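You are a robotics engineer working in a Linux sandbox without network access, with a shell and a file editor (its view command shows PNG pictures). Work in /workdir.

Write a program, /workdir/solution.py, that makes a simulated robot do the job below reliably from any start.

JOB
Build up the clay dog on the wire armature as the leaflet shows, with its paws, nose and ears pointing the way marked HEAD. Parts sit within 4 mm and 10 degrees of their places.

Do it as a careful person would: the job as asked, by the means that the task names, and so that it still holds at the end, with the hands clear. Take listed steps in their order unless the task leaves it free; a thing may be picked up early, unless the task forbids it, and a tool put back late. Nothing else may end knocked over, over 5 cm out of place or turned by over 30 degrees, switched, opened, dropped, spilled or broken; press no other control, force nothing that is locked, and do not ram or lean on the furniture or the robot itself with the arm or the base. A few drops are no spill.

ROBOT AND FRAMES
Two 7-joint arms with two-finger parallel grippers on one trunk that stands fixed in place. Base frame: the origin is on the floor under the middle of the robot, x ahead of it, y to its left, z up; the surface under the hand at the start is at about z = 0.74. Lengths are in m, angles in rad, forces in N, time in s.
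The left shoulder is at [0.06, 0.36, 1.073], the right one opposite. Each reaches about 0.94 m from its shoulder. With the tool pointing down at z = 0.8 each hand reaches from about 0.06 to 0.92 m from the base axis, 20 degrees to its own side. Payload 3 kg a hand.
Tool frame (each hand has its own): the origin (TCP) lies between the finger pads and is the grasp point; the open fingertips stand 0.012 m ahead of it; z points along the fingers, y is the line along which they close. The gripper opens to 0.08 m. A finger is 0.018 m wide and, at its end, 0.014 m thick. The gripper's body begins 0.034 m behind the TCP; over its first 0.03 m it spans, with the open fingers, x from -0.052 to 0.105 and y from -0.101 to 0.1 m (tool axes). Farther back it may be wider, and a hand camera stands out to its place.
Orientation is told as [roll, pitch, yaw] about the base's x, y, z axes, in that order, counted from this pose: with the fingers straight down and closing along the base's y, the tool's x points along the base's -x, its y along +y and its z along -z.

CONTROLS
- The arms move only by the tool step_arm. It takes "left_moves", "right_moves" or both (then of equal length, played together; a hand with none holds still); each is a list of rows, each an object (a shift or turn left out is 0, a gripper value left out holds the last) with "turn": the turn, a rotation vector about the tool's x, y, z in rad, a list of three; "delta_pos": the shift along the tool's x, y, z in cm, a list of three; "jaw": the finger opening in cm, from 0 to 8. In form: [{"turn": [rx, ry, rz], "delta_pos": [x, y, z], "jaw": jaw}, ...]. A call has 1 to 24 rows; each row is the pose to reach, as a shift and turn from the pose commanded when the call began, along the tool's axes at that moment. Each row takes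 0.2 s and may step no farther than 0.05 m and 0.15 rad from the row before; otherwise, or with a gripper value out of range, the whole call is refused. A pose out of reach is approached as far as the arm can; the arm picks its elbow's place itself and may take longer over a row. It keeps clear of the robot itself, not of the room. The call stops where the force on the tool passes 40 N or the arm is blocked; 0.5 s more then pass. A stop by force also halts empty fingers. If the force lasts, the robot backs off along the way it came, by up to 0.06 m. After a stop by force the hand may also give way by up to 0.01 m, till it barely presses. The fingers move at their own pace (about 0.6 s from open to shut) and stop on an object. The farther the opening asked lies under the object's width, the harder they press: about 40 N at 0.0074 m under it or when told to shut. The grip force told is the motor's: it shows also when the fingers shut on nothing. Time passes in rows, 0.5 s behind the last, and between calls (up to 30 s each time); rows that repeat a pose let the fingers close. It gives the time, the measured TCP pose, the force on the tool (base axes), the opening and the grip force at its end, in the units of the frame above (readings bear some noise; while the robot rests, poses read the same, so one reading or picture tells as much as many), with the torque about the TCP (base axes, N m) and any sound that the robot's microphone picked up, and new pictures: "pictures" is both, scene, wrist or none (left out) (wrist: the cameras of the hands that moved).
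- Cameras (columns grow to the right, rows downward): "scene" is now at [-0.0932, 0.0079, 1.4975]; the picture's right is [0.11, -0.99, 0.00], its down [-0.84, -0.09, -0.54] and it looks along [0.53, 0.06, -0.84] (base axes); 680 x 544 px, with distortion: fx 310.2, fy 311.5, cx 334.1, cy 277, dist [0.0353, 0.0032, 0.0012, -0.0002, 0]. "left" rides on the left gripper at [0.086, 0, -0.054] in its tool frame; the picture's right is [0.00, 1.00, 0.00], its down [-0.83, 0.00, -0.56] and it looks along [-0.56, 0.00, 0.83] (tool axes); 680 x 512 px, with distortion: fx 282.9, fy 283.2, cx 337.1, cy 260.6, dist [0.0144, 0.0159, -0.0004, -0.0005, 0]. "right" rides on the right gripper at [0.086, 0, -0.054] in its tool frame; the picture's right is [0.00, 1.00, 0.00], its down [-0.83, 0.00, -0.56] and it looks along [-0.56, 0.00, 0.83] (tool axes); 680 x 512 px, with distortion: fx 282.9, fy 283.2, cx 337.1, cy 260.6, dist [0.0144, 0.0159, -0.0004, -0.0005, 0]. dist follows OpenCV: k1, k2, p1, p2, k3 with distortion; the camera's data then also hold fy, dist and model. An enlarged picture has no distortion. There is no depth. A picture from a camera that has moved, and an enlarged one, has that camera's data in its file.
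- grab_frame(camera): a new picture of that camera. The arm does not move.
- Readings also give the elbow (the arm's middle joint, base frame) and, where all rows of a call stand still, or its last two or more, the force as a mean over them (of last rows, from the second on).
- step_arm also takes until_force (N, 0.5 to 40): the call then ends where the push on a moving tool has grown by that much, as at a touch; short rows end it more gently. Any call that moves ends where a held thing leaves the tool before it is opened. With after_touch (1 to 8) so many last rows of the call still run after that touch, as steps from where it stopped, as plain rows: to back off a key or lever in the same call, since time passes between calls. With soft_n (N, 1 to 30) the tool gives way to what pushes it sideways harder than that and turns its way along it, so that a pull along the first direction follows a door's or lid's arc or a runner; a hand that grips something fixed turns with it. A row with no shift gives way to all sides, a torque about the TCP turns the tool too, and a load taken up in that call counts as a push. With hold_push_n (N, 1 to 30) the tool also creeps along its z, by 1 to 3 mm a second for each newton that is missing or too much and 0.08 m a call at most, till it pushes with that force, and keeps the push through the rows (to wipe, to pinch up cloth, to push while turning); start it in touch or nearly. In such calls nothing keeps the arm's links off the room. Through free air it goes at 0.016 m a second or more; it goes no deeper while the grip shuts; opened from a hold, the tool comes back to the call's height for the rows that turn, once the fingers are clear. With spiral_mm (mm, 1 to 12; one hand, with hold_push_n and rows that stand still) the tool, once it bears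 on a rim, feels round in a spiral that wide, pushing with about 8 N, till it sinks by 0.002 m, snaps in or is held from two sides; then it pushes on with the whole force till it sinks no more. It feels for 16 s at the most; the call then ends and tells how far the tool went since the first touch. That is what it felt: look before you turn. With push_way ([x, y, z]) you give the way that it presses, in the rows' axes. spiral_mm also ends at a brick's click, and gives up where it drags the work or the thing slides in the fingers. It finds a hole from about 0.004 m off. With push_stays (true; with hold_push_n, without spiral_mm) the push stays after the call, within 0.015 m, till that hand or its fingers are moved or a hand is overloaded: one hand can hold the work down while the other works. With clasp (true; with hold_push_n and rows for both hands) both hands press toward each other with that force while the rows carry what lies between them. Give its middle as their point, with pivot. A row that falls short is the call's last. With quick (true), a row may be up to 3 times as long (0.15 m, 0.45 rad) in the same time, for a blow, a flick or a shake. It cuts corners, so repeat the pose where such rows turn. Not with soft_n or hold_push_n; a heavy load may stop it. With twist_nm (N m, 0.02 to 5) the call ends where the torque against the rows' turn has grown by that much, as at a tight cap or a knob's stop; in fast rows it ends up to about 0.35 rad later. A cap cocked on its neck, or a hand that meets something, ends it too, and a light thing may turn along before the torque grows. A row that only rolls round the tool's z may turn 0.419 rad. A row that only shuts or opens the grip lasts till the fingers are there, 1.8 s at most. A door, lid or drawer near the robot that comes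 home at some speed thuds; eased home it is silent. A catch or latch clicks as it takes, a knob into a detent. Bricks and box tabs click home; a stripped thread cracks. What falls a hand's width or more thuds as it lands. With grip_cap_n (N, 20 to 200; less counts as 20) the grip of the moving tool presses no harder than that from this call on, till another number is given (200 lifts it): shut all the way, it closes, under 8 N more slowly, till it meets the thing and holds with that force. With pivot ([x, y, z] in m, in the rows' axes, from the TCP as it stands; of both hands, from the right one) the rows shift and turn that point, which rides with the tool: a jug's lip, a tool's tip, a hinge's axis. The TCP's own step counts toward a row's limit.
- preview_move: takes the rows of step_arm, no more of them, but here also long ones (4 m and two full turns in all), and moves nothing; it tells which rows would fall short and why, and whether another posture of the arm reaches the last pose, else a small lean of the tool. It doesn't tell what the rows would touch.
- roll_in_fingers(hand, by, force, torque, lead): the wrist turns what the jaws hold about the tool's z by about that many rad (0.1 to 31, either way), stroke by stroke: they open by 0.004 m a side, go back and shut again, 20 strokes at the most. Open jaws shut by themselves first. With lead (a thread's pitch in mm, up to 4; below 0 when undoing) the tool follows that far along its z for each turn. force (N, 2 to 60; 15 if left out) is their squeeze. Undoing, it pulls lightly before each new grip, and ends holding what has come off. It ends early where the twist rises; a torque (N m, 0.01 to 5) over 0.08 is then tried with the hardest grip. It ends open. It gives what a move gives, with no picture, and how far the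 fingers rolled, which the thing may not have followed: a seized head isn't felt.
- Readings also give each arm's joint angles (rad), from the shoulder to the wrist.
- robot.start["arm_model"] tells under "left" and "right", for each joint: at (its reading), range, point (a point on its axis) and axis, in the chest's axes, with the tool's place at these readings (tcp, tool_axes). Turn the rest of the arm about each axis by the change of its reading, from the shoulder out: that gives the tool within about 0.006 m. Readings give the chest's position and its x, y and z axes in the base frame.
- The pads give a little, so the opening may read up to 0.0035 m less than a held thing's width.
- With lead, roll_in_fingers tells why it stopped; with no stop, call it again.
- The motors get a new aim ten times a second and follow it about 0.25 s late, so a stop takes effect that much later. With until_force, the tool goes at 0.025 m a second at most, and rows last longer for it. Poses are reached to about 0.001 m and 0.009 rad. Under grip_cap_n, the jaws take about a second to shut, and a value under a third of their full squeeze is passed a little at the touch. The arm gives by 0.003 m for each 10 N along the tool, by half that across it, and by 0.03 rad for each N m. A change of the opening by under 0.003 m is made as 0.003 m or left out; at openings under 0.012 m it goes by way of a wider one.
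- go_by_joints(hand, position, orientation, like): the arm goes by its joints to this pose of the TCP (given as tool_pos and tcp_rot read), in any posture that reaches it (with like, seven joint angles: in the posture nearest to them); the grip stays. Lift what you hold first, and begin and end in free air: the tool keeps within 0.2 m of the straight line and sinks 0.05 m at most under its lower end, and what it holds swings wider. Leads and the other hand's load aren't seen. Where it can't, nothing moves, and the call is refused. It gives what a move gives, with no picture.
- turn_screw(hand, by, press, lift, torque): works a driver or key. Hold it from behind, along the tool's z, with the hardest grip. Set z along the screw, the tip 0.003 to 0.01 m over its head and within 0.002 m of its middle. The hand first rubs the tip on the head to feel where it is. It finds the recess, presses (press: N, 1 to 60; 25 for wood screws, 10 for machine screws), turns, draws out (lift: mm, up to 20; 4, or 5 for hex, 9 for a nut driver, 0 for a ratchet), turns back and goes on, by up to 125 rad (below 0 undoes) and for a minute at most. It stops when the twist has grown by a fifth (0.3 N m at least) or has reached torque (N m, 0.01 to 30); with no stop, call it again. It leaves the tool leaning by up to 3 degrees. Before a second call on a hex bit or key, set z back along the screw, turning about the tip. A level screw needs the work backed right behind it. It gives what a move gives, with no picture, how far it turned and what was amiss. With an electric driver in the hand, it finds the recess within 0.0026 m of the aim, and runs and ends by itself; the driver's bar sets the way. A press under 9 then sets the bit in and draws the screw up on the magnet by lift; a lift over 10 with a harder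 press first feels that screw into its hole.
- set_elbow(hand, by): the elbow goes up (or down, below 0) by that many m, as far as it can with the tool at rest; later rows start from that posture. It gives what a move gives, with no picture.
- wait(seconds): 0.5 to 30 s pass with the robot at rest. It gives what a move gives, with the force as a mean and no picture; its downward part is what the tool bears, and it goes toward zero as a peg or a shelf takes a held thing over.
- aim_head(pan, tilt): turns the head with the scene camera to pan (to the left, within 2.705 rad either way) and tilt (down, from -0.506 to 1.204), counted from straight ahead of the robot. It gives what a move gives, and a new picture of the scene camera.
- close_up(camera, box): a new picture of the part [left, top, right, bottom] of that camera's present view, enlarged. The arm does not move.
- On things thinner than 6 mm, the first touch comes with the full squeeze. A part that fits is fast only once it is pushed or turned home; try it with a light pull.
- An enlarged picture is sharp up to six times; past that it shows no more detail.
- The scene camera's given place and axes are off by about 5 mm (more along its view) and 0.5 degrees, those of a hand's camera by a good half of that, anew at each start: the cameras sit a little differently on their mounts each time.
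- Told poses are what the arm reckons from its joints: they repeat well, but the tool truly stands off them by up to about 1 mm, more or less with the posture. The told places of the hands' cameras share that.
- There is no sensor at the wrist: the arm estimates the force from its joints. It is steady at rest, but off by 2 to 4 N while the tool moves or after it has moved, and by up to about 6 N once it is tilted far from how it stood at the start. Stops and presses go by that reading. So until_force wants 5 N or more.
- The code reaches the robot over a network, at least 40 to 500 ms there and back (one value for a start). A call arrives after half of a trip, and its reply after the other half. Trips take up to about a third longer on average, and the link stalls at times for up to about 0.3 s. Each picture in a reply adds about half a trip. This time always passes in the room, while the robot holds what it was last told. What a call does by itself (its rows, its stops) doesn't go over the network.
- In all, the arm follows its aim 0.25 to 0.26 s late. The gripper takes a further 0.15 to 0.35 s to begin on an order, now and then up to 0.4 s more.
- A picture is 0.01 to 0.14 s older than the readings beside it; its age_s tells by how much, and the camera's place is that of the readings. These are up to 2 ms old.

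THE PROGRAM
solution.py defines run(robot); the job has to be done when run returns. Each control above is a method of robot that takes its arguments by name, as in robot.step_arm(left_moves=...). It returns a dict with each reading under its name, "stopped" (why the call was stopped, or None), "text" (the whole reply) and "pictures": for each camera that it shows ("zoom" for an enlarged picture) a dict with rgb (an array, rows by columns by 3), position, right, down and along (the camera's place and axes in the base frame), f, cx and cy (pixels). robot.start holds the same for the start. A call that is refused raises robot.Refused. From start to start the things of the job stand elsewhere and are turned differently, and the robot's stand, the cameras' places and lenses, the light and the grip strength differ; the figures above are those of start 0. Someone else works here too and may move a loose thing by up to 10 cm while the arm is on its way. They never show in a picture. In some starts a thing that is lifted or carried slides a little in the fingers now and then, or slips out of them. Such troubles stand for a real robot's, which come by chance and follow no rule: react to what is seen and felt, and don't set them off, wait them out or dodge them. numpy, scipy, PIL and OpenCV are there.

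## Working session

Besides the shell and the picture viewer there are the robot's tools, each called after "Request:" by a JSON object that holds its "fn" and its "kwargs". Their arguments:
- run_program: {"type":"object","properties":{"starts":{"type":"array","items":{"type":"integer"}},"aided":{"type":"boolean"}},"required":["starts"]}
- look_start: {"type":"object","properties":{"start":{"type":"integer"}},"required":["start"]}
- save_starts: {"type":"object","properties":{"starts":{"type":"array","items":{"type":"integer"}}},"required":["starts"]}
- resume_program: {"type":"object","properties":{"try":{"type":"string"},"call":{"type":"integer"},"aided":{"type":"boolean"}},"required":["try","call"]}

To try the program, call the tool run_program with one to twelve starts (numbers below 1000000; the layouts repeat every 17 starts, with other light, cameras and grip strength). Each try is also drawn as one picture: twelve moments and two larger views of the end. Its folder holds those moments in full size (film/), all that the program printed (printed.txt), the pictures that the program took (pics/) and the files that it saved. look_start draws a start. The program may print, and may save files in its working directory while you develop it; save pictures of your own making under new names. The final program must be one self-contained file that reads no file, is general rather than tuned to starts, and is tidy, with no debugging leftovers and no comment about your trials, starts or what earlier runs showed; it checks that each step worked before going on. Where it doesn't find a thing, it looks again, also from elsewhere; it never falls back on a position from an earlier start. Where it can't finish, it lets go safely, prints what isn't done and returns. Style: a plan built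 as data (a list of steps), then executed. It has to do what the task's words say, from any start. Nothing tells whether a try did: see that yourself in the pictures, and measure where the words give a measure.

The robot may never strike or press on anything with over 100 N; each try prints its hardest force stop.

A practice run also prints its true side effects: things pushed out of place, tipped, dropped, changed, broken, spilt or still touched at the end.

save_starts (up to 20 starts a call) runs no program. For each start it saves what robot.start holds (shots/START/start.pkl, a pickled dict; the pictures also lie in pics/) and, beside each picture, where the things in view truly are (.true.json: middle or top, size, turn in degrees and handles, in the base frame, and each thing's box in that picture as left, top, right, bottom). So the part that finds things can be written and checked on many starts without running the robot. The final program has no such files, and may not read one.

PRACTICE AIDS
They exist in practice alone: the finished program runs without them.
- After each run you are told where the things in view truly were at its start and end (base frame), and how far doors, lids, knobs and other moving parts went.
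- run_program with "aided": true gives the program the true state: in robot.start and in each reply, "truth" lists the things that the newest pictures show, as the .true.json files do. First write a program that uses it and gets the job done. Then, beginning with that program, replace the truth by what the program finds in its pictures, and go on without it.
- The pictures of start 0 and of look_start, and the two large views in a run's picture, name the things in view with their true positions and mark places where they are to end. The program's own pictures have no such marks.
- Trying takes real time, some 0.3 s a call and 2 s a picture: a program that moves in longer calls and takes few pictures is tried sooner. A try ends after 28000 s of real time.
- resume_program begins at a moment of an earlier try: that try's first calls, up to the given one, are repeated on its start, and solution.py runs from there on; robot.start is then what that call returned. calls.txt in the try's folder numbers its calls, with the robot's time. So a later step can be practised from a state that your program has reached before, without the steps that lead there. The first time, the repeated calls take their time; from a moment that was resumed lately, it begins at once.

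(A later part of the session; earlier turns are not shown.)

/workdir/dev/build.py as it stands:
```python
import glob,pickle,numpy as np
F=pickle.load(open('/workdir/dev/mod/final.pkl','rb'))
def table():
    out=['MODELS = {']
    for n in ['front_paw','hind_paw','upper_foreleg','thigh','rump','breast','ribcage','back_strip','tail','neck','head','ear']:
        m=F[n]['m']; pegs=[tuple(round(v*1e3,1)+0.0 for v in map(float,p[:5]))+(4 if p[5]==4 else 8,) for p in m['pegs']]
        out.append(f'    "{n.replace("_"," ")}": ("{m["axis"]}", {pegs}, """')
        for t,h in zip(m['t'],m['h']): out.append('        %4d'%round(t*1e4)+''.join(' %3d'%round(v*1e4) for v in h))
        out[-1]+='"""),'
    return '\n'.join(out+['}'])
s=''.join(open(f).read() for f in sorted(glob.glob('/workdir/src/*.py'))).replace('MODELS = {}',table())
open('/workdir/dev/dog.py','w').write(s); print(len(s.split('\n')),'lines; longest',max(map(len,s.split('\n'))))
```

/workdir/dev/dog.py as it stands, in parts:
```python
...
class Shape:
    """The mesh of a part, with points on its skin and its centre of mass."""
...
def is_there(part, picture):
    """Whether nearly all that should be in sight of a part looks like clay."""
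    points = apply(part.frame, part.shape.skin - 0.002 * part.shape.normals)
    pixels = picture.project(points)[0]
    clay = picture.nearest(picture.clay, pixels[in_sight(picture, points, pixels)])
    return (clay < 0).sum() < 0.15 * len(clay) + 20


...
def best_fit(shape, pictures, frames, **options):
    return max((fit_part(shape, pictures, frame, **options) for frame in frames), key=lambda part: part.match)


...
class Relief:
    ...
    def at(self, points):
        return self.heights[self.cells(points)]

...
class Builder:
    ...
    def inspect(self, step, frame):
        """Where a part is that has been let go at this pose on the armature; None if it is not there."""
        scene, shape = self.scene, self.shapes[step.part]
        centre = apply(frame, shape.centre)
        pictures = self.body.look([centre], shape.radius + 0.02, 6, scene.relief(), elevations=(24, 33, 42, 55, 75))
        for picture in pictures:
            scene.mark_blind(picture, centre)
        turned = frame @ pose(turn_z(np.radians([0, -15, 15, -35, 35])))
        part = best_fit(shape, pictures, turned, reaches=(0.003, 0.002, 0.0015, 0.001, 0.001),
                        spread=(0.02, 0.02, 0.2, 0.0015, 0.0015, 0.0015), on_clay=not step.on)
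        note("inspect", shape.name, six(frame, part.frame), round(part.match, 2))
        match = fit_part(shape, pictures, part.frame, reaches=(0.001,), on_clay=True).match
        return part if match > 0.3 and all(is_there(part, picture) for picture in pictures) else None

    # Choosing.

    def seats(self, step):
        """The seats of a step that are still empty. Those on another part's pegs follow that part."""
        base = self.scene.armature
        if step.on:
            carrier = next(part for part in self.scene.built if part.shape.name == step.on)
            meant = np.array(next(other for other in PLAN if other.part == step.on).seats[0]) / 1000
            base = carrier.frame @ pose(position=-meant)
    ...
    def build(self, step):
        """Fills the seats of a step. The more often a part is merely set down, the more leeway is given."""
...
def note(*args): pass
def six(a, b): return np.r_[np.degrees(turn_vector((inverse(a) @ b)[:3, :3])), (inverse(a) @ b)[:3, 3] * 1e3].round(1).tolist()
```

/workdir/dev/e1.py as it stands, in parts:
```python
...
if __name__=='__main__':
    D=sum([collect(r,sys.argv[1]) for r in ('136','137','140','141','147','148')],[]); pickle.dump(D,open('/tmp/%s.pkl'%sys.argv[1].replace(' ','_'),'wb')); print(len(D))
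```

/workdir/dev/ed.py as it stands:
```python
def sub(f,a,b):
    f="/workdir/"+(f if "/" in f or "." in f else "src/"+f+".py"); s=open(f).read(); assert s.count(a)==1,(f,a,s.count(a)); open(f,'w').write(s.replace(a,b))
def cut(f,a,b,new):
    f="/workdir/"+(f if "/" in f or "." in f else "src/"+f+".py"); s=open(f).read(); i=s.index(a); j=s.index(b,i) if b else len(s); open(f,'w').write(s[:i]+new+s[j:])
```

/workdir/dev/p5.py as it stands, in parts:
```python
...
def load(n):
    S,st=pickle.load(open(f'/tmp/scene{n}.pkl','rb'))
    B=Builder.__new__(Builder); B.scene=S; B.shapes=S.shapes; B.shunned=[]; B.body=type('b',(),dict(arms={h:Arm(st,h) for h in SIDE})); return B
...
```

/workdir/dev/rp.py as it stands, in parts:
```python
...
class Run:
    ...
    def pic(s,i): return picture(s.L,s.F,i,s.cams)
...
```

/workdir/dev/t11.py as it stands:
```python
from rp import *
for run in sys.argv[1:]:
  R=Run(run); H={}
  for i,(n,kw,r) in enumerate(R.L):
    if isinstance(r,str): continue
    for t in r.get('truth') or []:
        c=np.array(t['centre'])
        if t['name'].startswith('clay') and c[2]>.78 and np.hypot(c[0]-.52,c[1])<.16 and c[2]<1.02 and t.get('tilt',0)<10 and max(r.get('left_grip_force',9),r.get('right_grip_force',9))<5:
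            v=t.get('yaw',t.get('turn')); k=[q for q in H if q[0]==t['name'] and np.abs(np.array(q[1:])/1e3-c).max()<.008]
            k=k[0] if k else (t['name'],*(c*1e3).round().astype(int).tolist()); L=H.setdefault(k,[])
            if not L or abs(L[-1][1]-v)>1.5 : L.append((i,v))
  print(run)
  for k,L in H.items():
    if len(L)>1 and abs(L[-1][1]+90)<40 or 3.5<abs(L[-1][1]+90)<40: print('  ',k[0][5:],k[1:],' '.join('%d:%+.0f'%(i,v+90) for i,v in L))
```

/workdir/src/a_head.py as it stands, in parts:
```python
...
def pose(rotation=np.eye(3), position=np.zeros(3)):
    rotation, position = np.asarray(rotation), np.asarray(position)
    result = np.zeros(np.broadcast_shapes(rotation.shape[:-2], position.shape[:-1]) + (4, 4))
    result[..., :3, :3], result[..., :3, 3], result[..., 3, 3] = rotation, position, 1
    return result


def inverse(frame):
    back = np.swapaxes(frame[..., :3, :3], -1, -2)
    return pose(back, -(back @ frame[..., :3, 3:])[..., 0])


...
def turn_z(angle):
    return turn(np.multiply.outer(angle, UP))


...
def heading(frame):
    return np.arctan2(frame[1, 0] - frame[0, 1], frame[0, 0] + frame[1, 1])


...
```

```bash
cd /workdir/dev; export OMP_NUM_THREADS=1 OPENBLAS_NUM_THREADS=1; cat > e2.py <<'E'
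from rp import *
name=sys.argv[1]
D=pickle.load(open('/tmp/%s.pkl'%name.replace(' ','_'),'rb')); sh=Shape(name); rng=np.random.default_rng(0)
def err(q,F): return np.degrees(heading(inverse(F)@q.frame))
E=[]
for run,n,k,P,F,tilt in D:
    if k!='head': continue
    row=[]
    for a in (-10,10):
      G=F@pose(turn_z(np.radians(a)),rng.normal(0,.0005,3))
      for oc,s in ((False,.02),(False,.004),(True,.02),(True,.004)):
        row.append(err(best_fit(sh,P,G@pose(turn_z(np.radians([0,-15,15,-35,35]))),reaches=(0.003,0.002,0.0015,0.001,0.001),spread=(s,s,0.2,0.0015,0.0015,0.0015),on_clay=oc),F))
    E.append(row); 
    if len(sys.argv)>2: print(run,n,np.round(row,1))
E=np.array(E); print(name,len(E),'mean',E.mean(0).round(1),'std',E.std(0).round(1),'max',np.abs(E).max(0).round(1))
E
python3 e2.py ear v & (for n in head neck tail "hind paw" "front paw"; do python3 e1.py "$n" >/dev/null; python3 e2.py "$n"; done); wait
```

```text
head 6 mean [ 0.1  0.1  0.2  0.2  0.1  0.1 -0.1 -0. ] std [0.3 0.3 0.2 0.2 0.3 0.3 0.4 0.3] max [0.6 0.6 0.6 0.6 0.6 0.6 0.6 0.6]
136 1704 [ 2.2 -0.2 -1.  -1.5  2.3 -0.8 -2.1 -1.2]
137 1442 [ 0.7 -1.9 -0.2  0.9  1.3  0.3  1.3  0.6]
137 1473 [-7.3 -5.2 -2.7 -2.4 -2.2 -5.2 -0.4 -1.4]
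137 1505 [-7.5 -4.9 -3.8 -2.3 -7.5 -4.9 -3.5 -2.1]
137 1537 [-7.2 -0.7 -1.9 -2.7 -7.7 -0.7 -2.2 -2.6]
137 1569 [-6.6 -3.4 -4.  -3.1 -0.9 -3.1 -3.8 -2.7]
137 1601 [-3.7  0.7 -1.4 -2.4 -1.4 -4.3 -2.4 -2. ]
137 1633 [-0.5 -3.4 -3.   2.6 -5.1 -3.2 -2.6 -2.8]
137 1698 [-4.5 -2.3 -2.7 -1.3 -5.2 -0.4  2.1 -0.3]
140 1745 [-0.6 -0.6 -1.1 -1.4 -1.5 -0.4  0.1 -1.3]
141 1736 [-1.7 -1.9 -1.3  0.  -1.6 -0.7 -1.1  0.3]
141 1801 [-2.1 -2.2 -3.8 -1.7 -3.3 -2.   5.5 -0.3]
147 1554 [-2.3  0.7  0.2  0.  -3.5 -1.3  1.6  1. ]
147 1586 [-4.8 -4.9  0.6 -1.1 -7.2 -2.3  0.8 -0.9]
147 1618 [-4.  -4.5 -1.2 -0.8 -3.4 -4.5 -1.  -0.3]
147 1650 [-1.9 -2.7  1.7  2.5 -1.5 -2.5  2.9  2.7]
147 1714 [ 1.9  0.7 -2.3 -1.4  1.1  0.8 -3.4 -1.8]
148 1704 [-1.9 -2.7  0.5  1.   0.9 -2.   1.2  0.6]
148 1814 [ 4.1 -4.2 -6.2  4.4  4.7  3.4  5.  -2.9]
ear 19 mean [-2.5 -2.3 -1.8 -0.6 -2.2 -1.8 -0.1 -0.9] std [3.3 1.9 1.9 2.  3.3 2.1 2.7 1.5] max [7.5 5.2 6.2 4.4 7.7 5.2 5.5 2.9]
neck 6 mean [-0.1  0.1  0.   0.2  0.6  0.7 -0.3 -0.1] std [1.1 0.9 0.9 0.7 1.2 0.8 0.9 0.7] max [1.4 1.3 1.2 1.  1.9 1.7 1.3 1. ]
tail 6 mean [-0.3  0.  -0.1 -0.  -0.2 -0.   0.1 -0. ] std [0.5 0.5 0.5 0.5 0.6 0.5 0.4 0.7] max [1.3 0.9 0.8 0.8 1.3 0.9 0.7 1. ]
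hind paw 14 mean [-2.6 -2.4 -2.6 -2.7 -1.7 -1.9 -2.4 -2.6] std [1.8 1.3 0.5 0.5 2.2 1.5 0.8 0.7] max [4.5 4.6 3.7 3.6 4.8 4.7 3.9 3.7]
front paw 12 mean [-1.7 -5.5  0.2  0.1 -2.9  0.  -0.2 -0.1] std [16.6 16.3  1.7  1.8  8.1 10.   1.9  1.6] max [51.  53.   3.8  3.8 25.8 24.5  3.2  3.1]
```

```bash
cd /workdir/dev; export OMP_NUM_THREADS=1 OPENBLAS_NUM_THREADS=1; python3 - <<'E'
from ed import *
cut('p_build','                        spread=(0.02, 0.02, 0.2, 0.0015','    # Choosing.','''                        spread=(0.005, 0.005, 0.2, 0.0015, 0.0015, 0.0015), on_clay=True)
        note("inspect", shape.name, six(frame, part.frame), round(part.match, 2))
        return part if part.match > 0.3 and all(is_there(part, picture) for picture in pictures) else None

''')
sub('dev/build.py',"        for t,h in zip(m['t'],m['h']):","        for t,h in zip(m['t'],turned(m['h'],TURN.get(n,0))):")
sub('dev/build.py',"def table():","""from scipy.interpolate import CubicSpline
TURN={'hind_paw':2.6,'ear':1.0}
def turned(H,a):
    H=np.array(H); return CubicSpline(np.arange(25)*15,np.c_[H,H[:,0]],axis=1,bc_type='periodic')(np.arange(24)*15+a) if a else H
def table():""")
E
python3 build.py; python3 e2.py ear & python3 e2.py "hind paw"; wait; grep -h inspect ../runs/016_*/log.txt | sed -E 's/^[0-9]+ [0-9]+s c[0-9]+ inspect //' | python3 -c "
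import sys,re,collections,numpy as np
D=collections.defaultdict(list)
for l in sys.stdin:
    m=re.match(r'(.*) (\[.*\]) (.*)',l); D[m[1]].append(eval(m[2])+[float(m[3])])
np.set_printoptions(precision=2,suppress=True,linewidth=200)
for k,v in D.items(): v=np.array(v); print('%-14s'%k,len(v),v.mean(0),np.abs(v[:,:6]).max(0),v[:,6].min())"
```

```text
1878 lines; longest 161
ear 19 mean [-2.9 -1.  -0.3 -0.4 -1.4 -1.4 -0.1 -0.4] std [2.8 1.7 2.3 1.5 3.5 1.4 2.8 1.7] max [7.  3.7 4.1 3.4 7.8 3.6 5.7 3.5]
hind paw 14 mean [ 0.4  0.6 -0.3 -0.6  0.3  0.2 -0.5 -0.4] std [1.6 1.9 0.6 0.8 1.2 1.1 1.1 1. ] max [3.8 5.8 1.5 2.7 3.4 3.1 2.3 2.1]
front paw      14 [-0.13 -0.06  1.07  0.04 -0.17  0.26  0.7 ] [0.4 0.3 3.1 0.9 0.8 0.7] 0.64
hind paw       16 [-0.06 -0.05  0.54 -0.11  0.01  0.26  0.7 ] [0.3 0.3 4.3 0.7 0.7 0.7] 0.64
upper foreleg  14 [-0.07 -0.06  0.16 -0.22 -0.07  0.67  0.8 ] [0.3 0.2 1.8 1.  0.7 1.1] 0.73
thigh          14 [ 0.21  0.08  0.08 -0.36  0.    0.61  0.75] [0.6 0.4 2.2 0.8 0.6 0.8] 0.69
rump           8 [ 0.21 -0.49 -4.08  0.24  0.39  0.59  0.53] [ 2.2  0.8 37.6  1.   1.4  1. ] -0.42
breast         8 [ 0.    0.09 -0.04 -0.28 -0.24  0.51  0.68] [0.1 0.3 0.8 0.8 0.5 1. ] 0.67
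ribcage        7 [ 0.2  -0.79  0.3   0.56 -0.29  0.51  0.69] [0.7 1.1 1.7 0.9 0.7 0.7] 0.65
back strip     19 [-0.07 -0.02 -2.3  -0.07 -0.14 -0.14  0.03] [ 0.9  1.9 15.3  1.1  1.   1.3] -0.19
tail           7 [ 0.07  0.21 -0.91 -0.24  0.2   0.21  0.59] [0.2 0.3 4.5 0.4 0.7 0.3] 0.47
neck           7 [ 0.03  0.11  0.87  0.   -0.13 -0.13  0.54] [0.4 0.3 3.  0.8 1.2 0.4] 0.48
head           6 [ 0.12  0.28 -0.1   0.75 -0.45 -0.37  0.61] [0.3 0.4 1.  1.7 0.8 0.6] 0.55
ear            21 [-0.01  0.21  0.64  0.05 -0.04 -0.07  0.6 ] [ 0.8  0.7 11.9  0.6  0.9  0.2] 0.51
```

```bash
cd /workdir/dev; export OMP_NUM_THREADS=1 OPENBLAS_NUM_THREADS=1; cat > i3.py <<'E'
from rp import *
import dog
for run in sys.argv[1:]:
  R=Run(run); out=[]
  for l in open(R.dir+'/log.txt'):
    m=re.match(r'(\d+) \S+ \S+ inspect (.*?) (\[.*\]) (\S+)',l)
    if m and m[2] in('back strip','rump','ribcage','tail','neck'):
        n=int(m[1]); B=R.at(n-1); idx=[i for i in R.F if i<=n][-6:]; P=[R.pic(i) for i in idx]; B.body.look=lambda *a,**k:P
        dog.note=lambda *a:out.append('%s %s>%s'%(m[2],m[4],a[-1]))
        out[-1:]=out[-1:]; r=B.inspect(R.step,B.seats(R.step)[0]); out[-1]+=' yes' if r else ' NO'
  print(run,' | '.join(out),flush=True)
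E
python3 i3.py 136 137 140 & python3 i3.py 141 144 147 148; wait
```

```text
136 rump -0.42>-0.41 NO | rump 0.66>0.66 yes | ribcage 0.67>0.67 yes | back strip -0.11>0.01 NO | back strip 0.34>0.57 yes | tail 0.62>0.87 yes | neck 0.54>0.77 yes
141 rump 0.69>0.68 yes | ribcage 0.67>0.67 yes | back strip -0.05>0.11 NO | back strip 0.29>0.58 yes | tail 0.47>0.86 yes | neck 0.48>0.79 yes
137 rump 0.65>0.65 yes | ribcage 0.71>0.7 yes | back strip 0.32>0.62 yes | tail 0.63>0.88 yes | neck 0.54>0.79 yes
144 rump 0.66>0.66 yes | ribcage 0.71>0.7 yes | back strip 0.37>0.53 yes | tail 0.54>0.82 yes | neck 0.56>0.79 yes
140 rump 0.64>0.64 yes | ribcage 0.71>0.7 yes | back strip -0.13>0.03 NO | back strip -0.15>0.02 NO | back strip -0.13>0.02 NO | back strip 0.35>0.58 yes | tail 0.61>0.85 yes | neck 0.55>0.78 yes
147 rump 0.7>0.7 yes | ribcage 0.65>0.65 yes | back strip -0.19>-0.03 NO | back strip 0.34>0.51 yes | tail 0.58>0.89 yes | neck 0.53>0.77 yes
148 rump 0.68>0.68 yes | ribcage 0.69>0.68 yes | back strip -0.16>-0.03 NO | back strip -0.16>-0.01 NO | back strip -0.16>-0.02 NO | back strip -0.16>-0.02 NO | back strip -0.17>-0.01 NO | back strip -0.17>-0.02 NO | back strip 0.24>0.57 yes | tail 0.68>0.87 yes | neck 0.6>0.83 yes
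```

```bash
cd /workdir; cat solution.py; rm -rf /tmp/*.pkl.bak; df -h /workdir /tmp | cat; free -m
```

```text
import sys; sys.path.insert(0,'/workdir/dev')
import wrap
def run(robot): wrap.main(robot)
Filesystem      Size  Used Avail Use% Mounted on
/dev/vda        252G  7.8G   74G  10% /
/dev/vda        252G  7.8G   74G  10% /
               total        used        free      shared  buff/cache   available
Mem:            3984         393        2386          13        1467        3591
Swap:              0           0           0
```

Request:
{"fn": "run_program", "kwargs": {"starts": [155,156,159,160,162,163,166,167,168,169], "aided": true}}

```text
start 155: the program ran to its end; ended at 2746 s after 1514 calls; force stops 0; side effects: none; picture: runs/017_start155/film.png
truly, at the start (base frame, m): clay front paw middle [0.345, 0.13, 0.766], turned -110.0 degrees; clay front paw middle [0.65, 0.327, 0.766], turned -99.0 degrees; clay hind paw middle [0.473, -0.371, 0.767], turned -26.0 degrees; clay hind paw middle [0.283, 0.067, 0.767], turned 137.0 degrees; clay upper foreleg middle [0.316, 0.008, 0.764], turned -29.0 degrees; clay upper foreleg middle [0.293, 0.37, 0.75], turned -102.0 degrees; clay thigh middle [0.32, -0.079, 0.765], turned 2.0 degrees; clay thigh middle [0.654, -0.158, 0.765], turned -137.0 degrees; clay breast middle [0.621, 0.113, 0.776], turned -10.0 degrees; clay rump middle [0.602, 0.035, 0.771], turned 84.0 degrees; clay ribcage middle [0.49, -0.241, 0.785], turned -43.0 degrees; clay back strip middle [0.299, -0.217, 0.748], turned 122.0 degrees; clay neck middle [0.476, 0.343, 0.782], turned 91.0 degrees; clay tail middle [0.36, -0.376, 0.77], turned -45.0 degrees; clay head middle [0.396, 0.529, 0.759],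 turned -132.0 degrees; clay ear middle [0.478, 0.236, 0.755], turned -53.0 degrees
truly, at the end (base frame, m): clay front paw middle [0.485, 0.109, 0.794], turned -89.0 degrees; clay front paw middle [0.514, 0.11, 0.794], turned -92.0 degrees; clay hind paw middle [0.514, -0.018, 0.795], turned -91.0 degrees; clay hind paw middle [0.485, -0.019, 0.795], turned -92.0 degrees; clay upper foreleg middle [0.485, 0.103, 0.844], turned -90.0 degrees; clay upper foreleg middle [0.514, 0.104, 0.844], turned -89.0 degrees; clay thigh middle [0.486, -0.015, 0.847], turned -90.0 degrees; clay breast middle [0.499, 0.11, 0.904], turned -90.0 degrees; clay rump middle [0.5, -0.019, 0.903], turned -90.0 degrees; clay ribcage middle [0.5, 0.044, 0.895], turned -91.0 degrees; clay back strip middle [0.499, 0.035, 0.928], turned -90.0 degrees; clay neck middle [0.499, 0.118, 0.95], turned -90.0 degrees; clay tail middle [0.5, -0.034, 0.95], turned -90.0 degrees; clay head middle [0.501, 0.141, 0.983], turned -97.0 degrees; clay ear middle [0.509, 0.12, 1.008], turned -85.0 degrees; clay ear middle [0.487, 0.123, 1.008], turned -96.0 degrees
1513 The dog is built.
calls 1514 sim 2746 cpu 224 real 2681 rss 408

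start 156: the program ran to its end; ended at 2453 s after 1444 calls; force stops 0; side effects: none; picture: runs/017_start156/film.png
truly, at the start (base frame, m): clay front paw middle [0.385, -0.085, 0.766], turned 57.0 degrees; clay front paw middle [0.37, -0.003, 0.766], turned 167.0 degrees; clay hind paw middle [0.364, -0.313, 0.767], turned -112.0 degrees; clay hind paw middle [0.438, -0.175, 0.767], turned 157.0 degrees; clay upper foreleg middle [0.436, -0.122, 0.764], turned -162.0 degrees; clay upper foreleg middle [0.393, 0.344, 0.764], turned -149.0 degrees; clay thigh middle [0.722, -0.096, 0.765], turned -9.0 degrees; clay thigh middle [0.444, -0.41, 0.777], turned 68.0 degrees; clay breast middle [0.455, 0.39, 0.777], turned -43.0 degrees; clay rump middle [0.441, -0.494, 0.777], turned -163.0 degrees; clay ribcage middle [0.428, -0.297, 0.785], turned -93.0 degrees; clay back strip middle [0.716, -0.253, 0.748], turned -19.0 degrees; clay neck middle [0.506, 0.168, 0.782], turned -169.0 degrees; clay tail middle [0.637, -0.427, 0.782], turned 156.0 degrees; clay head middle [0.659, 0.238, 0.771], turned 57.0 degrees; clay ear middle [0.561, 0.21, 0.767], turned 84.0 degrees
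truly, at the end (base frame, m): clay front paw middle [0.535, 0.009, 0.794], turned -89.0 degrees; clay front paw middle [0.564, 0.01, 0.794], turned -88.0 degrees; clay hind paw middle [0.565, -0.118, 0.795], turned -90.0 degrees; clay hind paw middle [0.535, -0.118, 0.795], turned -90.0 degrees; clay upper foreleg middle [0.535, 0.004, 0.844], turned -92.0 degrees; clay thigh middle [0.565, -0.114, 0.847], turned -90.0 degrees; clay thigh middle [0.535, -0.114, 0.847], turned -90.0 degrees; clay breast middle [0.549, 0.01, 0.904], turned -89.0 degrees; clay rump middle [0.551, -0.118, 0.903], turned -90.0 degrees; clay ribcage middle [0.549, -0.056, 0.895], turned -90.0 degrees; clay back strip middle [0.548, -0.064, 0.928], turned -90.0 degrees; clay neck middle [0.506, 0.168, 0.782], turned -169.0 degrees; clay tail middle [0.636, -0.428, 0.782], turned 156.0 degrees; clay head middle [0.659, 0.238, 0.771], turned 57.0 degrees; clay ear middle [0.561, 0.21, 0.767], turned 84.0 degrees; clay ear middle [0.374, 0.22, 0.746], turned 111.0 degrees
373 Trying again, as the left hand did not get there: out of reach.
1113 Trying again, as the back strip is not seen on its seat.
1443 Stopped, as the back strip was not found. Not done: back strip, tail, neck, head, ear.
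calls 1444 sim 2453 cpu 191 real 2326 rss 421

start 159: the program ran to its end; ended at 2813 s after 1509 calls; force stops 0; side effects: none; picture: runs/017_start159/film.png
truly, at the start (base frame, m): clay front paw middle [0.228, -0.145, 0.766], turned -37.0 degrees; clay front paw middle [0.315, 0.356, 0.766], turned -8.0 degrees; clay hind paw middle [0.477, -0.347, 0.779], turned 63.0 degrees; clay hind paw middle [0.412, -0.385, 0.779], turned -33.0 degrees; clay upper foreleg middle [0.557, 0.138, 0.776], turned -94.0 degrees; clay upper foreleg middle [0.233, 0.063, 0.764], turned 53.0 degrees; clay thigh middle [0.36, -0.434, 0.765], turned 75.0 degrees; clay thigh middle [0.423, -0.467, 0.765], turned -94.0 degrees; clay breast middle [0.458, 0.149, 0.788], turned -92.0 degrees; clay rump middle [0.601, -0.086, 0.771], turned 38.0 degrees; clay ribcage middle [0.622, -0.288, 0.773], turned 147.0 degrees; clay back strip middle [0.553, -0.401, 0.76], turned 8.0 degrees; clay neck middle [0.42, 0.285, 0.782], turned -73.0 degrees; clay tail middle [0.307, -0.365, 0.782], turned 77.0 degrees; clay head middle [0.328, -0.041, 0.759], turned 79.0 degrees; clay ear middle [0.493, 0.266, 0.767], turned -9.0 degrees
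truly, at the end (base frame, m): clay front paw middle [0.435, 0.009, 0.794], turned -90.0 degrees; clay hind paw middle [0.464, -0.117, 0.795], turned -89.0 degrees; clay hind paw middle [0.434, -0.118, 0.795], turned -90.0 degrees; clay upper foreleg middle [0.436, 0.004, 0.844], turned -89.0 degrees; clay thigh middle [0.435, -0.115, 0.847], turned -91.0 degrees; clay thigh middle [0.464, -0.115, 0.847], turned -91.0 degrees; clay breast middle [0.45, 0.01, 0.904], turned -89.0 degrees; clay rump middle [0.45, -0.118, 0.903], turned -89.0 degrees; clay ribcage middle [0.45, -0.056, 0.895], turned -89.0 degrees; clay back strip middle [0.45, -0.065, 0.928], turned -89.0 degrees; clay neck middle [0.45, 0.018, 0.95], turned -90.0 degrees; clay tail middle [0.45, -0.133, 0.95], turned -89.0 degrees; clay head middle [0.45, 0.042, 0.983], turned -92.0 degrees; clay ear middle [0.439, 0.023, 1.008], turned -88.0 degrees; clay ear middle [0.461, 0.022, 1.008], turned -87.0 degrees
1508 The dog is built.
calls 1509 sim 2813 cpu 235 real 2698 rss 468

start 160: the program ran to its end; ended at 3259 s after 1789 calls; force stops 0; side effects: none; picture: runs/017_start160/film.png
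truly, at the start (base frame, m): clay front paw middle [0.547, 0.128, 0.766], turned -177.0 degrees; clay front paw middle [0.283, 0.243, 0.766], turned 68.0 degrees; clay hind paw middle [0.364, 0.058, 0.767], turned 46.0 degrees; clay hind paw middle [0.605, -0.225, 0.748], turned 95.0 degrees; clay upper foreleg middle [0.311, 0.514, 0.75], turned 180.0 degrees; clay upper foreleg middle [0.505, 0.492, 0.764], turned -140.0 degrees; clay thigh middle [0.512, -0.29, 0.765], turned -46.0 degrees; clay thigh middle [0.475, -0.195, 0.777], turned 70.0 degrees; clay breast middle [0.384, 0.534, 0.776], turned -7.0 degrees; clay rump middle [0.304, -0.325, 0.771], turned -37.0 degrees; clay ribcage middle [0.279, -0.016, 0.773], turned 20.0 degrees; clay back strip middle [0.514, -0.093, 0.76], turned 162.0 degrees; clay neck middle [0.362, 0.433, 0.782], turned 143.0 degrees; clay tail middle [0.439, -0.29, 0.77], turned -24.0 degrees; clay head middle [0.59, 0.212, 0.759], turned 47.0 degrees; clay ear middle [0.29, 0.144, 0.755], turned 39.0 degrees
truly, at the end (base frame, m): clay front paw middle [0.465, 0.159, 0.794], turned -94.0 degrees; clay front paw middle [0.435, 0.159, 0.794], turned -90.0 degrees; clay hind paw middle [0.436, 0.032, 0.795], turned -91.0 degrees; clay upper foreleg middle [0.436, 0.154, 0.844], turned -90.0 degrees; clay upper foreleg middle [0.464, 0.154, 0.844], turned -89.0 degrees; clay thigh middle [0.435, 0.035, 0.847], turned -91.0 degrees; clay breast middle [0.449, 0.16, 0.904], turned -90.0 degrees; clay rump middle [0.449, 0.031, 0.903], turned -90.0 degrees; clay ribcage middle [0.449, 0.094, 0.895], turned -91.0 degrees; clay back strip middle [0.449, 0.085, 0.928], turned -90.0 degrees; clay neck middle [0.449, 0.168, 0.95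], turned -90.0 degrees; clay tail middle [0.449, 0.016, 0.95], turned -90.0 degrees; clay head middle [0.45, 0.191, 0.983], turned -91.0 degrees; clay ear middle [0.439, 0.171, 1.008], turned -90.0 degrees; clay ear middle [0.46, 0.17, 1.008], turned -90.0 degrees
1788 The dog is built.
calls 1789 sim 3259 cpu 286 real 3055 rss 470

start 162: the program ran to its end; ended at 3775 s after 1784 calls; force stops 0; side effects: none; picture: runs/017_start162/film.png
truly, at the start (base frame, m): clay front paw middle [0.713, 0.268, 0.766], turned -77.0 degrees; clay front paw middle [0.33, 0.005, 0.766], turned -137.0 degrees; clay hind paw middle [0.341, -0.244, 0.767], turned -59.0 degrees; clay hind paw middle [0.456, -0.262, 0.779], turned 167.0 degrees; clay upper foreleg middle [0.364, 0.236, 0.75], turned -92.0 degrees; clay upper foreleg middle [0.487, 0.413, 0.776], turned 163.0 degrees; clay thigh middle [0.441, -0.046, 0.765], turned 67.0 degrees; clay thigh middle [0.412, -0.369, 0.751], turned 15.0 degrees; clay breast middle [0.397, 0.092, 0.776], turned -115.0 degrees; clay rump middle [0.59, -0.322, 0.783], turned -47.0 degrees; clay ribcage middle [0.721, -0.216, 0.773], turned 35.0 degrees; clay back strip middle [0.689, 0.03, 0.748], turned -37.0 degrees; clay neck middle [0.423, 0.181, 0.77], turned 124.0 degrees; clay tail middle [0.604, -0.104, 0.77], turned -17.0 degrees; clay head middle [0.591, 0.446, 0.767], turned 137.0 degrees; clay ear middle [0.687, 0.347, 0.755], turned -174.0 degrees
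truly, at the end (base frame, m): clay front paw middle [0.536, 0.11, 0.794], turned -89.0 degrees; clay hind paw middle [0.564, -0.018, 0.795], turned -91.0 degrees; clay hind paw middle [0.535, -0.018, 0.795], turned -92.0 degrees; clay upper foreleg middle [0.535, 0.104, 0.844], turned -90.0 degrees; clay thigh middle [0.535, -0.014, 0.847], turned -90.0 degrees; clay thigh middle [0.565, -0.015, 0.847], turned -90.0 degrees; clay breast middle [0.549, 0.11, 0.904], turned -89.0 degrees; clay rump middle [0.55, -0.019, 0.903], turned -90.0 degrees; clay ribcage middle [0.55, 0.044, 0.895], turned -90.0 degrees; clay back strip middle [0.55, 0.034, 0.928], turned -89.0 degrees; clay neck middle [0.549, 0.118, 0.95], turned -90.0 degrees; clay tail middle [0.55, -0.033, 0.95], turned -91.0 degrees; clay head middle [0.549, 0.142, 0.983], turned -91.0 degrees; clay ear middle [0.537, 0.121, 1.008], turned -90.0 degrees; clay ear middle [0.558, 0.121, 1.008], turned -88.0 degrees
1158 Trying again, as the fingers missed the ribcage.
1783 The dog is built.
calls 1784 sim 3775 cpu 250 real 3225 rss 432

start 163: the program ran to its end; ended at 3314 s after 1638 calls; force stops 0; side effects: none; picture: runs/017_start163/film.png
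truly, at the start (base frame, m): clay front paw middle [0.341, 0.157, 0.766], turned -173.0 degrees; clay front paw middle [0.355, 0.307, 0.766], turned 35.0 degrees; clay hind paw middle [0.363, -0.192, 0.767], turned -84.0 degrees; clay hind paw middle [0.481, -0.324, 0.779], turned -107.0 degrees; clay upper foreleg middle [0.342, -0.063, 0.764], turned 165.0 degrees; clay upper foreleg middle [0.648, 0.366, 0.776], turned -174.0 degrees; clay thigh middle [0.411, -0.126, 0.765], turned 17.0 degrees; clay thigh middle [0.596, -0.406, 0.765], turned 59.0 degrees; clay breast middle [0.438, 0.061, 0.776], turned 120.0 degrees; clay rump middle [0.554, -0.281, 0.783], turned -2.0 degrees; clay ribcage middle [0.645, -0.201, 0.785], turned 136.0 degrees; clay back strip middle [0.719, -0.317, 0.748], turned 125.0 degrees; clay neck middle [0.51, 0.323, 0.782], turned 93.0 degrees; clay tail middle [0.648, -0.129, 0.77], turned 124.0 degrees; clay head middle [0.344, 0.09, 0.759], turned 50.0 degrees; clay ear middle [0.688, 0.201, 0.755], turned -171.0 degrees
truly, at the end (base frame, m): clay front paw middle [0.536, 0.059, 0.794], turned -91.0 degrees; clay hind paw middle [0.535, -0.068, 0.795], turned -90.0 degrees; clay hind paw middle [0.564, -0.068, 0.795], turned -92.0 degrees; clay upper foreleg middle [0.536, 0.053, 0.844], turned -88.0 degrees; clay upper foreleg middle [0.565, 0.054, 0.844], turned -92.0 degrees; clay thigh middle [0.565, -0.065, 0.847], turned -92.0 degrees; clay thigh middle [0.535, -0.065, 0.847], turned -92.0 degrees; clay breast middle [0.55, 0.06, 0.904], turned -91.0 degrees; clay rump middle [0.55, -0.068, 0.903], turned -90.0 degrees; clay ribcage middle [0.55, -0.006, 0.895], turned -90.0 degrees; clay back strip middle [0.55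, -0.015, 0.928], turned -89.0 degrees; clay neck middle [0.551, 0.069, 0.95], turned -92.0 degrees; clay tail middle [0.55, -0.083, 0.95], turned -91.0 degrees; clay head middle [0.552, 0.093, 0.983], turned -92.0 degrees; clay ear middle [0.562, 0.072, 1.008], turned -89.0 degrees; clay ear middle [0.541, 0.073, 1.008], turned -87.0 degrees
1508 Trying again, as the ear sits badly in the fingers.
1637 The dog is built.
calls 1638 sim 3314 cpu 190 real 2985 rss 410

start 166: the program ran to its end; ended at 2890 s after 1681 calls; force stops 0; side effects: none; picture: runs/017_start166/film.png
truly, at the start (base frame, m): clay front paw middle [0.36, 0.199, 0.766], turned -132.0 degrees; clay front paw middle [0.302, 0.137, 0.766], turned -28.0 degrees; clay hind paw middle [0.376, 0.113, 0.767], turned -3.0 degrees; clay hind paw middle [0.341, -0.041, 0.767], turned -12.0 degrees; clay upper foreleg middle [0.61, 0.434, 0.776], turned -90.0 degrees; clay upper foreleg middle [0.625, 0.164, 0.764], turned -60.0 degrees; clay thigh middle [0.295, 0.013, 0.765], turned 76.0 degrees; clay thigh middle [0.668, -0.123, 0.765], turned 95.0 degrees; clay breast middle [0.654, 0.07, 0.776], turned 119.0 degrees; clay rump middle [0.559, -0.299, 0.783], turned -122.0 degrees; clay ribcage middle [0.423, -0.204, 0.785], turned -28.0 degrees; clay back strip middle [0.411, -0.343, 0.748], turned 33.0 degrees; clay neck middle [0.451, 0.511, 0.755], turned 139.0 degrees; clay tail middle [0.4, 0.054, 0.77], turned -169.0 degrees; clay head middle [0.534, 0.517, 0.759], turned 12.0 degrees; clay ear middle [0.553, 0.394, 0.767], turned -2.0 degrees
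truly, at the end (base frame, m): clay front paw middle [0.486, 0.16, 0.794], turned -92.0 degrees; clay front paw middle [0.514, 0.16, 0.794], turned -88.0 degrees; clay hind paw middle [0.485, 0.032, 0.795], turned -91.0 degrees; clay upper foreleg middle [0.485, 0.154, 0.844], turned -89.0 degrees; clay upper foreleg middle [0.514, 0.154, 0.844], turned -88.0 degrees; clay thigh middle [0.486, 0.035, 0.847], turned -91.0 degrees; clay breast middle [0.499, 0.16, 0.904], turned -87.0 degrees; clay rump middle [0.5, 0.032, 0.903], turned -90.0 degrees; clay ribcage middle [0.5, 0.094, 0.895], turned -91.0 degrees; clay back strip middle [0.499, 0.085, 0.928], turned -90.0 degrees; clay neck middle [0.499, 0.168, 0.95], turned -88.0 degrees; clay tail middle [0.5, 0.017, 0.95], turned -91.0 degrees; clay head middle [0.497, 0.192, 0.983], turned -88.0 degrees; clay ear middle [0.508, 0.172, 1.008], turned -84.0 degrees; clay ear middle [0.488, 0.171, 1.008], turned -87.0 degrees
1055 Trying again, as the rump sits badly in the fingers.
1680 The dog is built.
calls 1681 sim 2890 cpu 196 real 2732 rss 412

start 167: the program ran to its end; ended at 2941 s after 1364 calls; force stops 0; side effects: none; picture: runs/017_start167/film.png
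truly, at the start (base frame, m): clay front paw middle [0.426, 0.147, 0.766], turned -173.0 degrees; clay front paw middle [0.352, 0.015, 0.766], turned 143.0 degrees; clay hind paw middle [0.639, 0.067, 0.767], turned 69.0 degrees; clay hind paw middle [0.426, 0.092, 0.767], turned -126.0 degrees; clay upper foreleg middle [0.362, -0.042, 0.764], turned 98.0 degrees; clay upper foreleg middle [0.714, 0.071, 0.764], turned 30.0 degrees; clay thigh middle [0.357, -0.253, 0.765], turned -165.0 degrees; clay thigh middle [0.43, -0.05, 0.765], turned -2.0 degrees; clay breast middle [0.341, 0.321, 0.776], turned -46.0 degrees; clay rump middle [0.682, -0.112, 0.777], turned 85.0 degrees; clay ribcage middle [0.736, -0.027, 0.773], turned 0.0 degrees; clay back strip middle [0.702, -0.198, 0.755], turned -170.0 degrees; clay neck middle [0.707, 0.19, 0.77], turned -145.0 degrees; clay tail middle [0.706, -0.249, 0.77], turned 169.0 degrees; clay head middle [0.696, 0.373, 0.759], turned 30.0 degrees; clay ear middle [0.35, 0.196, 0.755], turned 0.0 degrees
truly, at the end (base frame, m): clay front paw middle [0.536, 0.11, 0.794], turned -89.0 degrees; clay hind paw middle [0.535, -0.018, 0.795], turned -88.0 degrees; clay hind paw middle [0.564, -0.017, 0.795], turned -91.0 degrees; clay upper foreleg middle [0.535, 0.103, 0.844], turned -90.0 degrees; clay upper foreleg middle [0.564, 0.104, 0.844], turned -93.0 degrees; clay thigh middle [0.564, -0.015, 0.847], turned -91.0 degrees; clay thigh middle [0.535, -0.015, 0.847], turned -91.0 degrees; clay breast middle [0.55, 0.109, 0.904], turned -90.0 degrees; clay rump middle [0.549, -0.018, 0.903], turned -90.0 degrees; clay ribcage middle [0.55, 0.044, 0.895], turned -91.0 degrees; clay back strip middle [0.549, 0.037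, 0.928], turned -89.0 degrees; clay neck middle [0.55, 0.117, 0.95], turned -88.0 degrees; clay tail middle [0.549, -0.033, 0.95], turned -90.0 degrees; clay head middle [0.549, 0.141, 0.983], turned -88.0 degrees; clay ear middle [0.56, 0.121, 1.008], turned -87.0 degrees; clay ear middle [0.539, 0.119, 1.008], turned -88.0 degrees
1363 The dog is built.
calls 1364 sim 2941 cpu 155 real 2556 rss 328

start 168: the program ran to its end; ended at 2646 s after 1301 calls; force stops 0; side effects: none; picture: runs/017_start168/film.png
truly, at the start (base frame, m): clay front paw middle [0.46, -0.095, 0.766], turned -162.0 degrees; clay front paw middle [0.723, 0.219, 0.766], turned 147.0 degrees; clay hind paw middle [0.463, 0.107, 0.767], turned 121.0 degrees; clay hind paw middle [0.642, -0.231, 0.779], turned 165.0 degrees; clay upper foreleg middle [0.386, 0.429, 0.75], turned 75.0 degrees; clay upper foreleg middle [0.717, 0.053, 0.764], turned -119.0 degrees; clay thigh middle [0.526, -0.315, 0.777], turned -74.0 degrees; clay thigh middle [0.387, -0.15, 0.765], turned -170.0 degrees; clay breast middle [0.687, -0.068, 0.776], turned -15.0 degrees; clay rump middle [0.551, -0.43, 0.771], turned 118.0 degrees; clay ribcage middle [0.358, -0.054, 0.773], turned -149.0 degrees; clay back strip middle [0.441, -0.437, 0.748], turned 148.0 degrees; clay neck middle [0.388, 0.047, 0.77], turned -15.0 degrees; clay tail middle [0.36, -0.373, 0.77], turned -127.0 degrees; clay head middle [0.58, 0.392, 0.771], turned 140.0 degrees; clay ear middle [0.46, 0.356, 0.767], turned -55.0 degrees
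truly, at the end (base frame, m): clay front paw middle [0.564, 0.059, 0.794], turned -90.0 degrees; clay front paw middle [0.535, 0.059, 0.794], turned -86.0 degrees; clay hind paw middle [0.535, -0.067, 0.795], turned -89.0 degrees; clay hind paw middle [0.564, -0.068, 0.795], turned -91.0 degrees; clay upper foreleg middle [0.565, 0.053, 0.844], turned -91.0 degrees; clay upper foreleg middle [0.535, 0.054, 0.844], turned -89.0 degrees; clay thigh middle [0.535, -0.065, 0.847], turned -90.0 degrees; clay thigh middle [0.565, -0.065, 0.847], turned -92.0 degrees; clay breast middle [0.769, -0.088, 0.776], turned 6.0 degrees; clay rump middle [0.55, -0.069, 0.903], turned -90.0 degrees; clay ribcage middle [0.358, -0.054, 0.773], turned -149.0 degrees; clay back strip middle [0.441, -0.437, 0.748], turned 148.0 degrees; clay neck middle [0.388, 0.047, 0.77], turned -15.0 degrees; clay tail middle [0.36, -0.373, 0.77], turned -127.0 degrees; clay head middle [0.58, 0.392, 0.771], turned 140.0 degrees; clay ear middle [0.46, 0.356, 0.767], turned -55.0 degrees
649 Trying again, as the upper foreleg sits badly in the fingers.
1088 Trying again, as the fingers missed the breast.
1140 Trying again, as no grip was found on the breast.
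1156 Trying again, as no grip was found on the breast.
1172 Trying again, as no grip was found on the breast.
1188 Trying again, as no grip was found on the breast.
1204 Trying again, as no grip was found on the breast.
1220 Trying again, as no grip was found on the breast.
1236 Trying again, as no grip was found on the breast.
1252 Trying again, as no grip was found on the breast.
1268 Trying again, as no grip was found on the breast.
1284 Trying again, as no grip was found on the breast.
1300 Trying again, as no grip was found on the breast.
1300 Stopped, as the breast could not be put on. Not done: breast, ribcage, back strip, tail, neck, head, ear.
calls 1301 sim 2646 cpu 554 real 2703 rss 474

start 169: the program ran to its end; ended at 2948 s after 1594 calls; force stops 0; side effects: none; picture: runs/017_start169/film.png
truly, at the start (base frame, m): clay front paw middle [0.343, 0.183, 0.766], turned -55.0 degrees; clay front paw middle [0.365, 0.041, 0.766], turned 33.0 degrees; clay hind paw middle [0.495, -0.381, 0.767], turned 175.0 degrees; clay hind paw middle [0.453, -0.261, 0.779], turned -53.0 degrees; clay upper foreleg middle [0.43, 0.024, 0.764], turned -6.0 degrees; clay upper foreleg middle [0.489, 0.443, 0.764], turned 6.0 degrees; clay thigh middle [0.541, -0.185, 0.777], turned 42.0 degrees; clay thigh middle [0.473, -0.088, 0.751], turned -151.0 degrees; clay breast middle [0.558, 0.259, 0.788], turned -92.0 degrees; clay rump middle [0.379, -0.332, 0.771], turned -168.0 degrees; clay ribcage middle [0.718, -0.01, 0.773], turned -117.0 degrees; clay back strip middle [0.559, -0.27, 0.76], turned -172.0 degrees; clay neck middle [0.341, 0.354, 0.77], turned -179.0 degrees; clay tail middle [0.419, -0.017, 0.77], turned 131.0 degrees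; clay head middle [0.696, 0.363, 0.759], turned 82.0 degrees; clay ear middle [0.344, 0.137, 0.755], turned -171.0 degrees
truly, at the end (base frame, m): clay front paw middle [0.536, 0.109, 0.794], turned -89.0 degrees; clay hind paw middle [0.535, -0.017, 0.795], turned -92.0 degrees; clay hind paw middle [0.564, -0.018, 0.795], turned -91.0 degrees; clay upper foreleg middle [0.565, 0.103, 0.844], turned -91.0 degrees; clay upper foreleg middle [0.536, 0.104, 0.844], turned -90.0 degrees; clay thigh middle [0.536, -0.014, 0.847], turned -91.0 degrees; clay thigh middle [0.565, -0.014, 0.847], turned -90.0 degrees; clay breast middle [0.55, 0.11, 0.904], turned -90.0 degrees; clay rump middle [0.55, -0.019, 0.903], turned -88.0 degrees; clay ribcage middle [0.55, 0.044, 0.895], turned -91.0 degrees; clay back strip middle [0.549, 0.036, 0.928], turned -91.0 degrees; clay neck middle [0.55, 0.118, 0.95], turned -90.0 degrees; clay tail middle [0.551, -0.034, 0.95], turned -89.0 degrees; clay head middle [0.551, 0.141, 0.983], turned -90.0 degrees; clay ear middle [0.54, 0.121, 1.008], turned -91.0 degrees; clay ear middle [0.56, 0.12, 1.008], turned -89.0 degrees
1279 Trying again, as the fingers missed the neck.
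1593 The dog is built.
calls 1594 sim 2948 cpu 217 real 2780 rss 363
```

```bash
cd /workdir/dev; export OMP_NUM_THREADS=1 OPENBLAS_NUM_THREADS=1; awk '$1>=1040 && $1<=1115' ../runs/017_start156/log.txt | cut -c1-190; echo; awk '$1>=350 && $1<=375' ../runs/017_start156/log.txt | cut -c1-190; echo; awk '$1>=1055 && $1<=1145' ../runs/017_start168/log.txt | cut -c1-190; echo;  awk '$1>=1280' ../runs/017_start155/log.txt | cut -c1-190; python3 t11.py 155 166 160 168
```

```text
1048 1904s c160 inspect ribcage [0.0, -0.6, -0.6, 0.8, 0.2, 0.5] 0.64
1048 1904s c160 ATTEMPT back strip
1064 1932s c164 move back strip seat 5.1 r w28 | (0.716 -0.253) up  1 tilt -0 roll +1 az -12 c0.0 drop0 | (0.549 -0.064) up  0 tilt +0 roll +0 az -83 c0.0 drop0
1073 1953s c164 grasp 27.8 25.7 [0.0, 0.4, 0.3, -0.3, 0.6, -0.6]
1085 1973s c165 measure back strip right [0.1, 1.0, 5.6, 0.5, 0.9, -1.1] 0.62
1089 1987s c165  hover [-0.0, -0.4, 0.1, 0.6, 0.2, 0.5]
1090 1990s c165  peck 7.7 None [0.5, 0.1, 1.8]
1113 2027s c166 inspect back strip [0.5, 0.1, 0.5, -0.4, 0.4, 0.2] 0.55
1113 2027s c166 PRINT Trying again, as the back strip is not seen on its seat.
1113 2027s c166 ATTEMPT back strip

370 650s c89 move hind paw seat 6.4 l w25 | (0.364 -0.313) up  0 tilt+45 roll +0 az 159 c0.0 drop0 | (0.535 -0.118) up  0 tilt+45 roll +0 az-180 c0.5 drop2
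373 667s c89 PRINT Trying again, as the left hand did not get there: out of reach.
373 667s c89 ATTEMPT hind paw

1063 1980s c199 inspect rump [0.1, -0.3, -0.6, -0.5, 0.3, 0.6] 0.65
1063 1980s c199 ATTEMPT breast
1079 2004s c204 move breast seat 3.6 r w50 | (0.691 -0.069) up  0 tilt-15 roll -0 az 165 c0.0 drop0 | (0.550 0.055) up  0 tilt-15 roll +0 az  90 c0.0 drop0
1086 2025s c205 grasp 50.4 0.0 [0.0, -0.1, 0.2, 0.0, 0.1, -0.7]
1088 2028s c205 PRINT Trying again, as the fingers missed the breast.
1088 2028s c205 ATTEMPT breast
1140 2100s c243 PRINT Trying again, as no grip was found on the breast.
1140 2100s c243 ATTEMPT breast

1283 2338s c202 grasp 35.8 34.6 [0.0, -0.1, 0.1, -0.1, -0.1, 0.5]
1295 2358s c202 measure head left [0.8, -0.1, -1.1, 2.4, 0.3, -0.4] 0.89
1299 2368s c202  hover [0.2, 0.1, -0.2, 0.3, -0.2, 0.3]
1300 2370s c202  peck 8.7 None [1.4, 0.1, 0.1]
1301 2372s c202  down 0 [-0.2, 0.2, 0.1, -0.2, 0.2, -0.4] None [-0.4, 0.7, 2.4]
1324 2404s c203 inspect head [-0.0, 0.2, 0.1, 0.4, 0.8, -0.5] 0.68
1324 2404s c203 ATTEMPT ear
1356 2454s c207 move ear seat 1.8 l w15 | (0.511 0.427) up  0 tilt+15 roll +0 az -57 c0.0 drop0 | (0.487 0.120) up  0 tilt+15 roll +0 az 145 c0.0 drop0
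1364 2472s c207 grasp 14.8 13.8 [-0.3, 0.0, -0.0, 0.1, 0.3, -0.6]
1376 2494s c207 measure ear left [0.8, -0.9, -1.8, 0.5, 0.3, -0.7] 0.97
1380 2506s c208  hover [0.2, 0.0, 0.0, 0.3, -0.3, -0.0]
1381 2508s c208  peck 8.7 None [-0.2, 0.5, 0.6]
1382 2509s c208  down 0 [-0.1, -0.1, -0.1, 0.4, 0.1, -0.7] None [-0.9, 0.8, 3.3]
1405 2541s c208 inspect ear [0.1, 0.1, -0.5, 0.1, 0.6, -0.0] 0.88
1405 2541s c208 ATTEMPT ear
1421 2567s c221 move ear stage 6.2 l w15 | (0.477 0.236) up  0 tilt-15 roll +0 az-107 c0.0 drop0 | (0.351 0.215) up  0 tilt-15 roll +0 az 163 c0.0 drop0
1428 2594s c221 grasp 15.4 14.4 [-0.0, -0.1, 0.0, 0.0, 0.3, 0.4]
1440 2615s c221 measure ear left [0.2, -0.0, 4.3, 1.0, -1.0, 0.1] 0.97
1444 2630s c221  hover [-0.2, 0.1, -0.2, 0.3, 0.2, -0.1]
1445 2632s c221   STOP step_arm stopped in row 3 (left hand): the force on the tool changed by as much as was asked; the commanded pose now li 
1445 2632s c221  peck -0.8 stopped in row 3 (left hand): the force  [0.7, 0.7, 0.1]
1449 2638s c221 ATTEMPT ear
1465 2662s c223 move ear seat 1.2 r w15 | (0.349 0.214) up  0 tilt -0 roll -0 az  84 c0.0 drop0 | (0.508 0.121) up  0 tilt +0 roll +0 az 145 c0.0 drop0
1472 2678s c223 grasp 14.8 13.8 [0.1, -0.2, -0.3, 0.2, -0.2, 0.4]
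1484 2699s c223 measure ear right [-0.1, 0.4, -2.1, 0.7, 0.6, -0.2] 0.96
1488 2708s c223  hover [-0.1, -0.0, 0.0, 0.0, 0.2, 0.3]
1489 2710s c223  peck 9.1 None [0.5, 1.1, 2.2]
1490 2711s c223  down 0 [-0.0, -0.0, 0.0, 0.3, -0.2, -0.4] None [0.5, 1.0, 3.7]
1513 2743s c224 inspect ear [0.1, 0.1, -1.1, -0.5, 0.1, 0.1] 0.88
1513 2743s c224 PRINT The dog is built.
155
   head (498, 141, 983) 1302:+2 1426:-7
   ear (509, 120, 1008) 1491:+5
166
   front paw (514, 159, 794) 357:-9
   hind paw (514, 31, 795) 502:-7 534:-2
160
168
   front paw (564, 60, 794) 235:+7 267:+0
```

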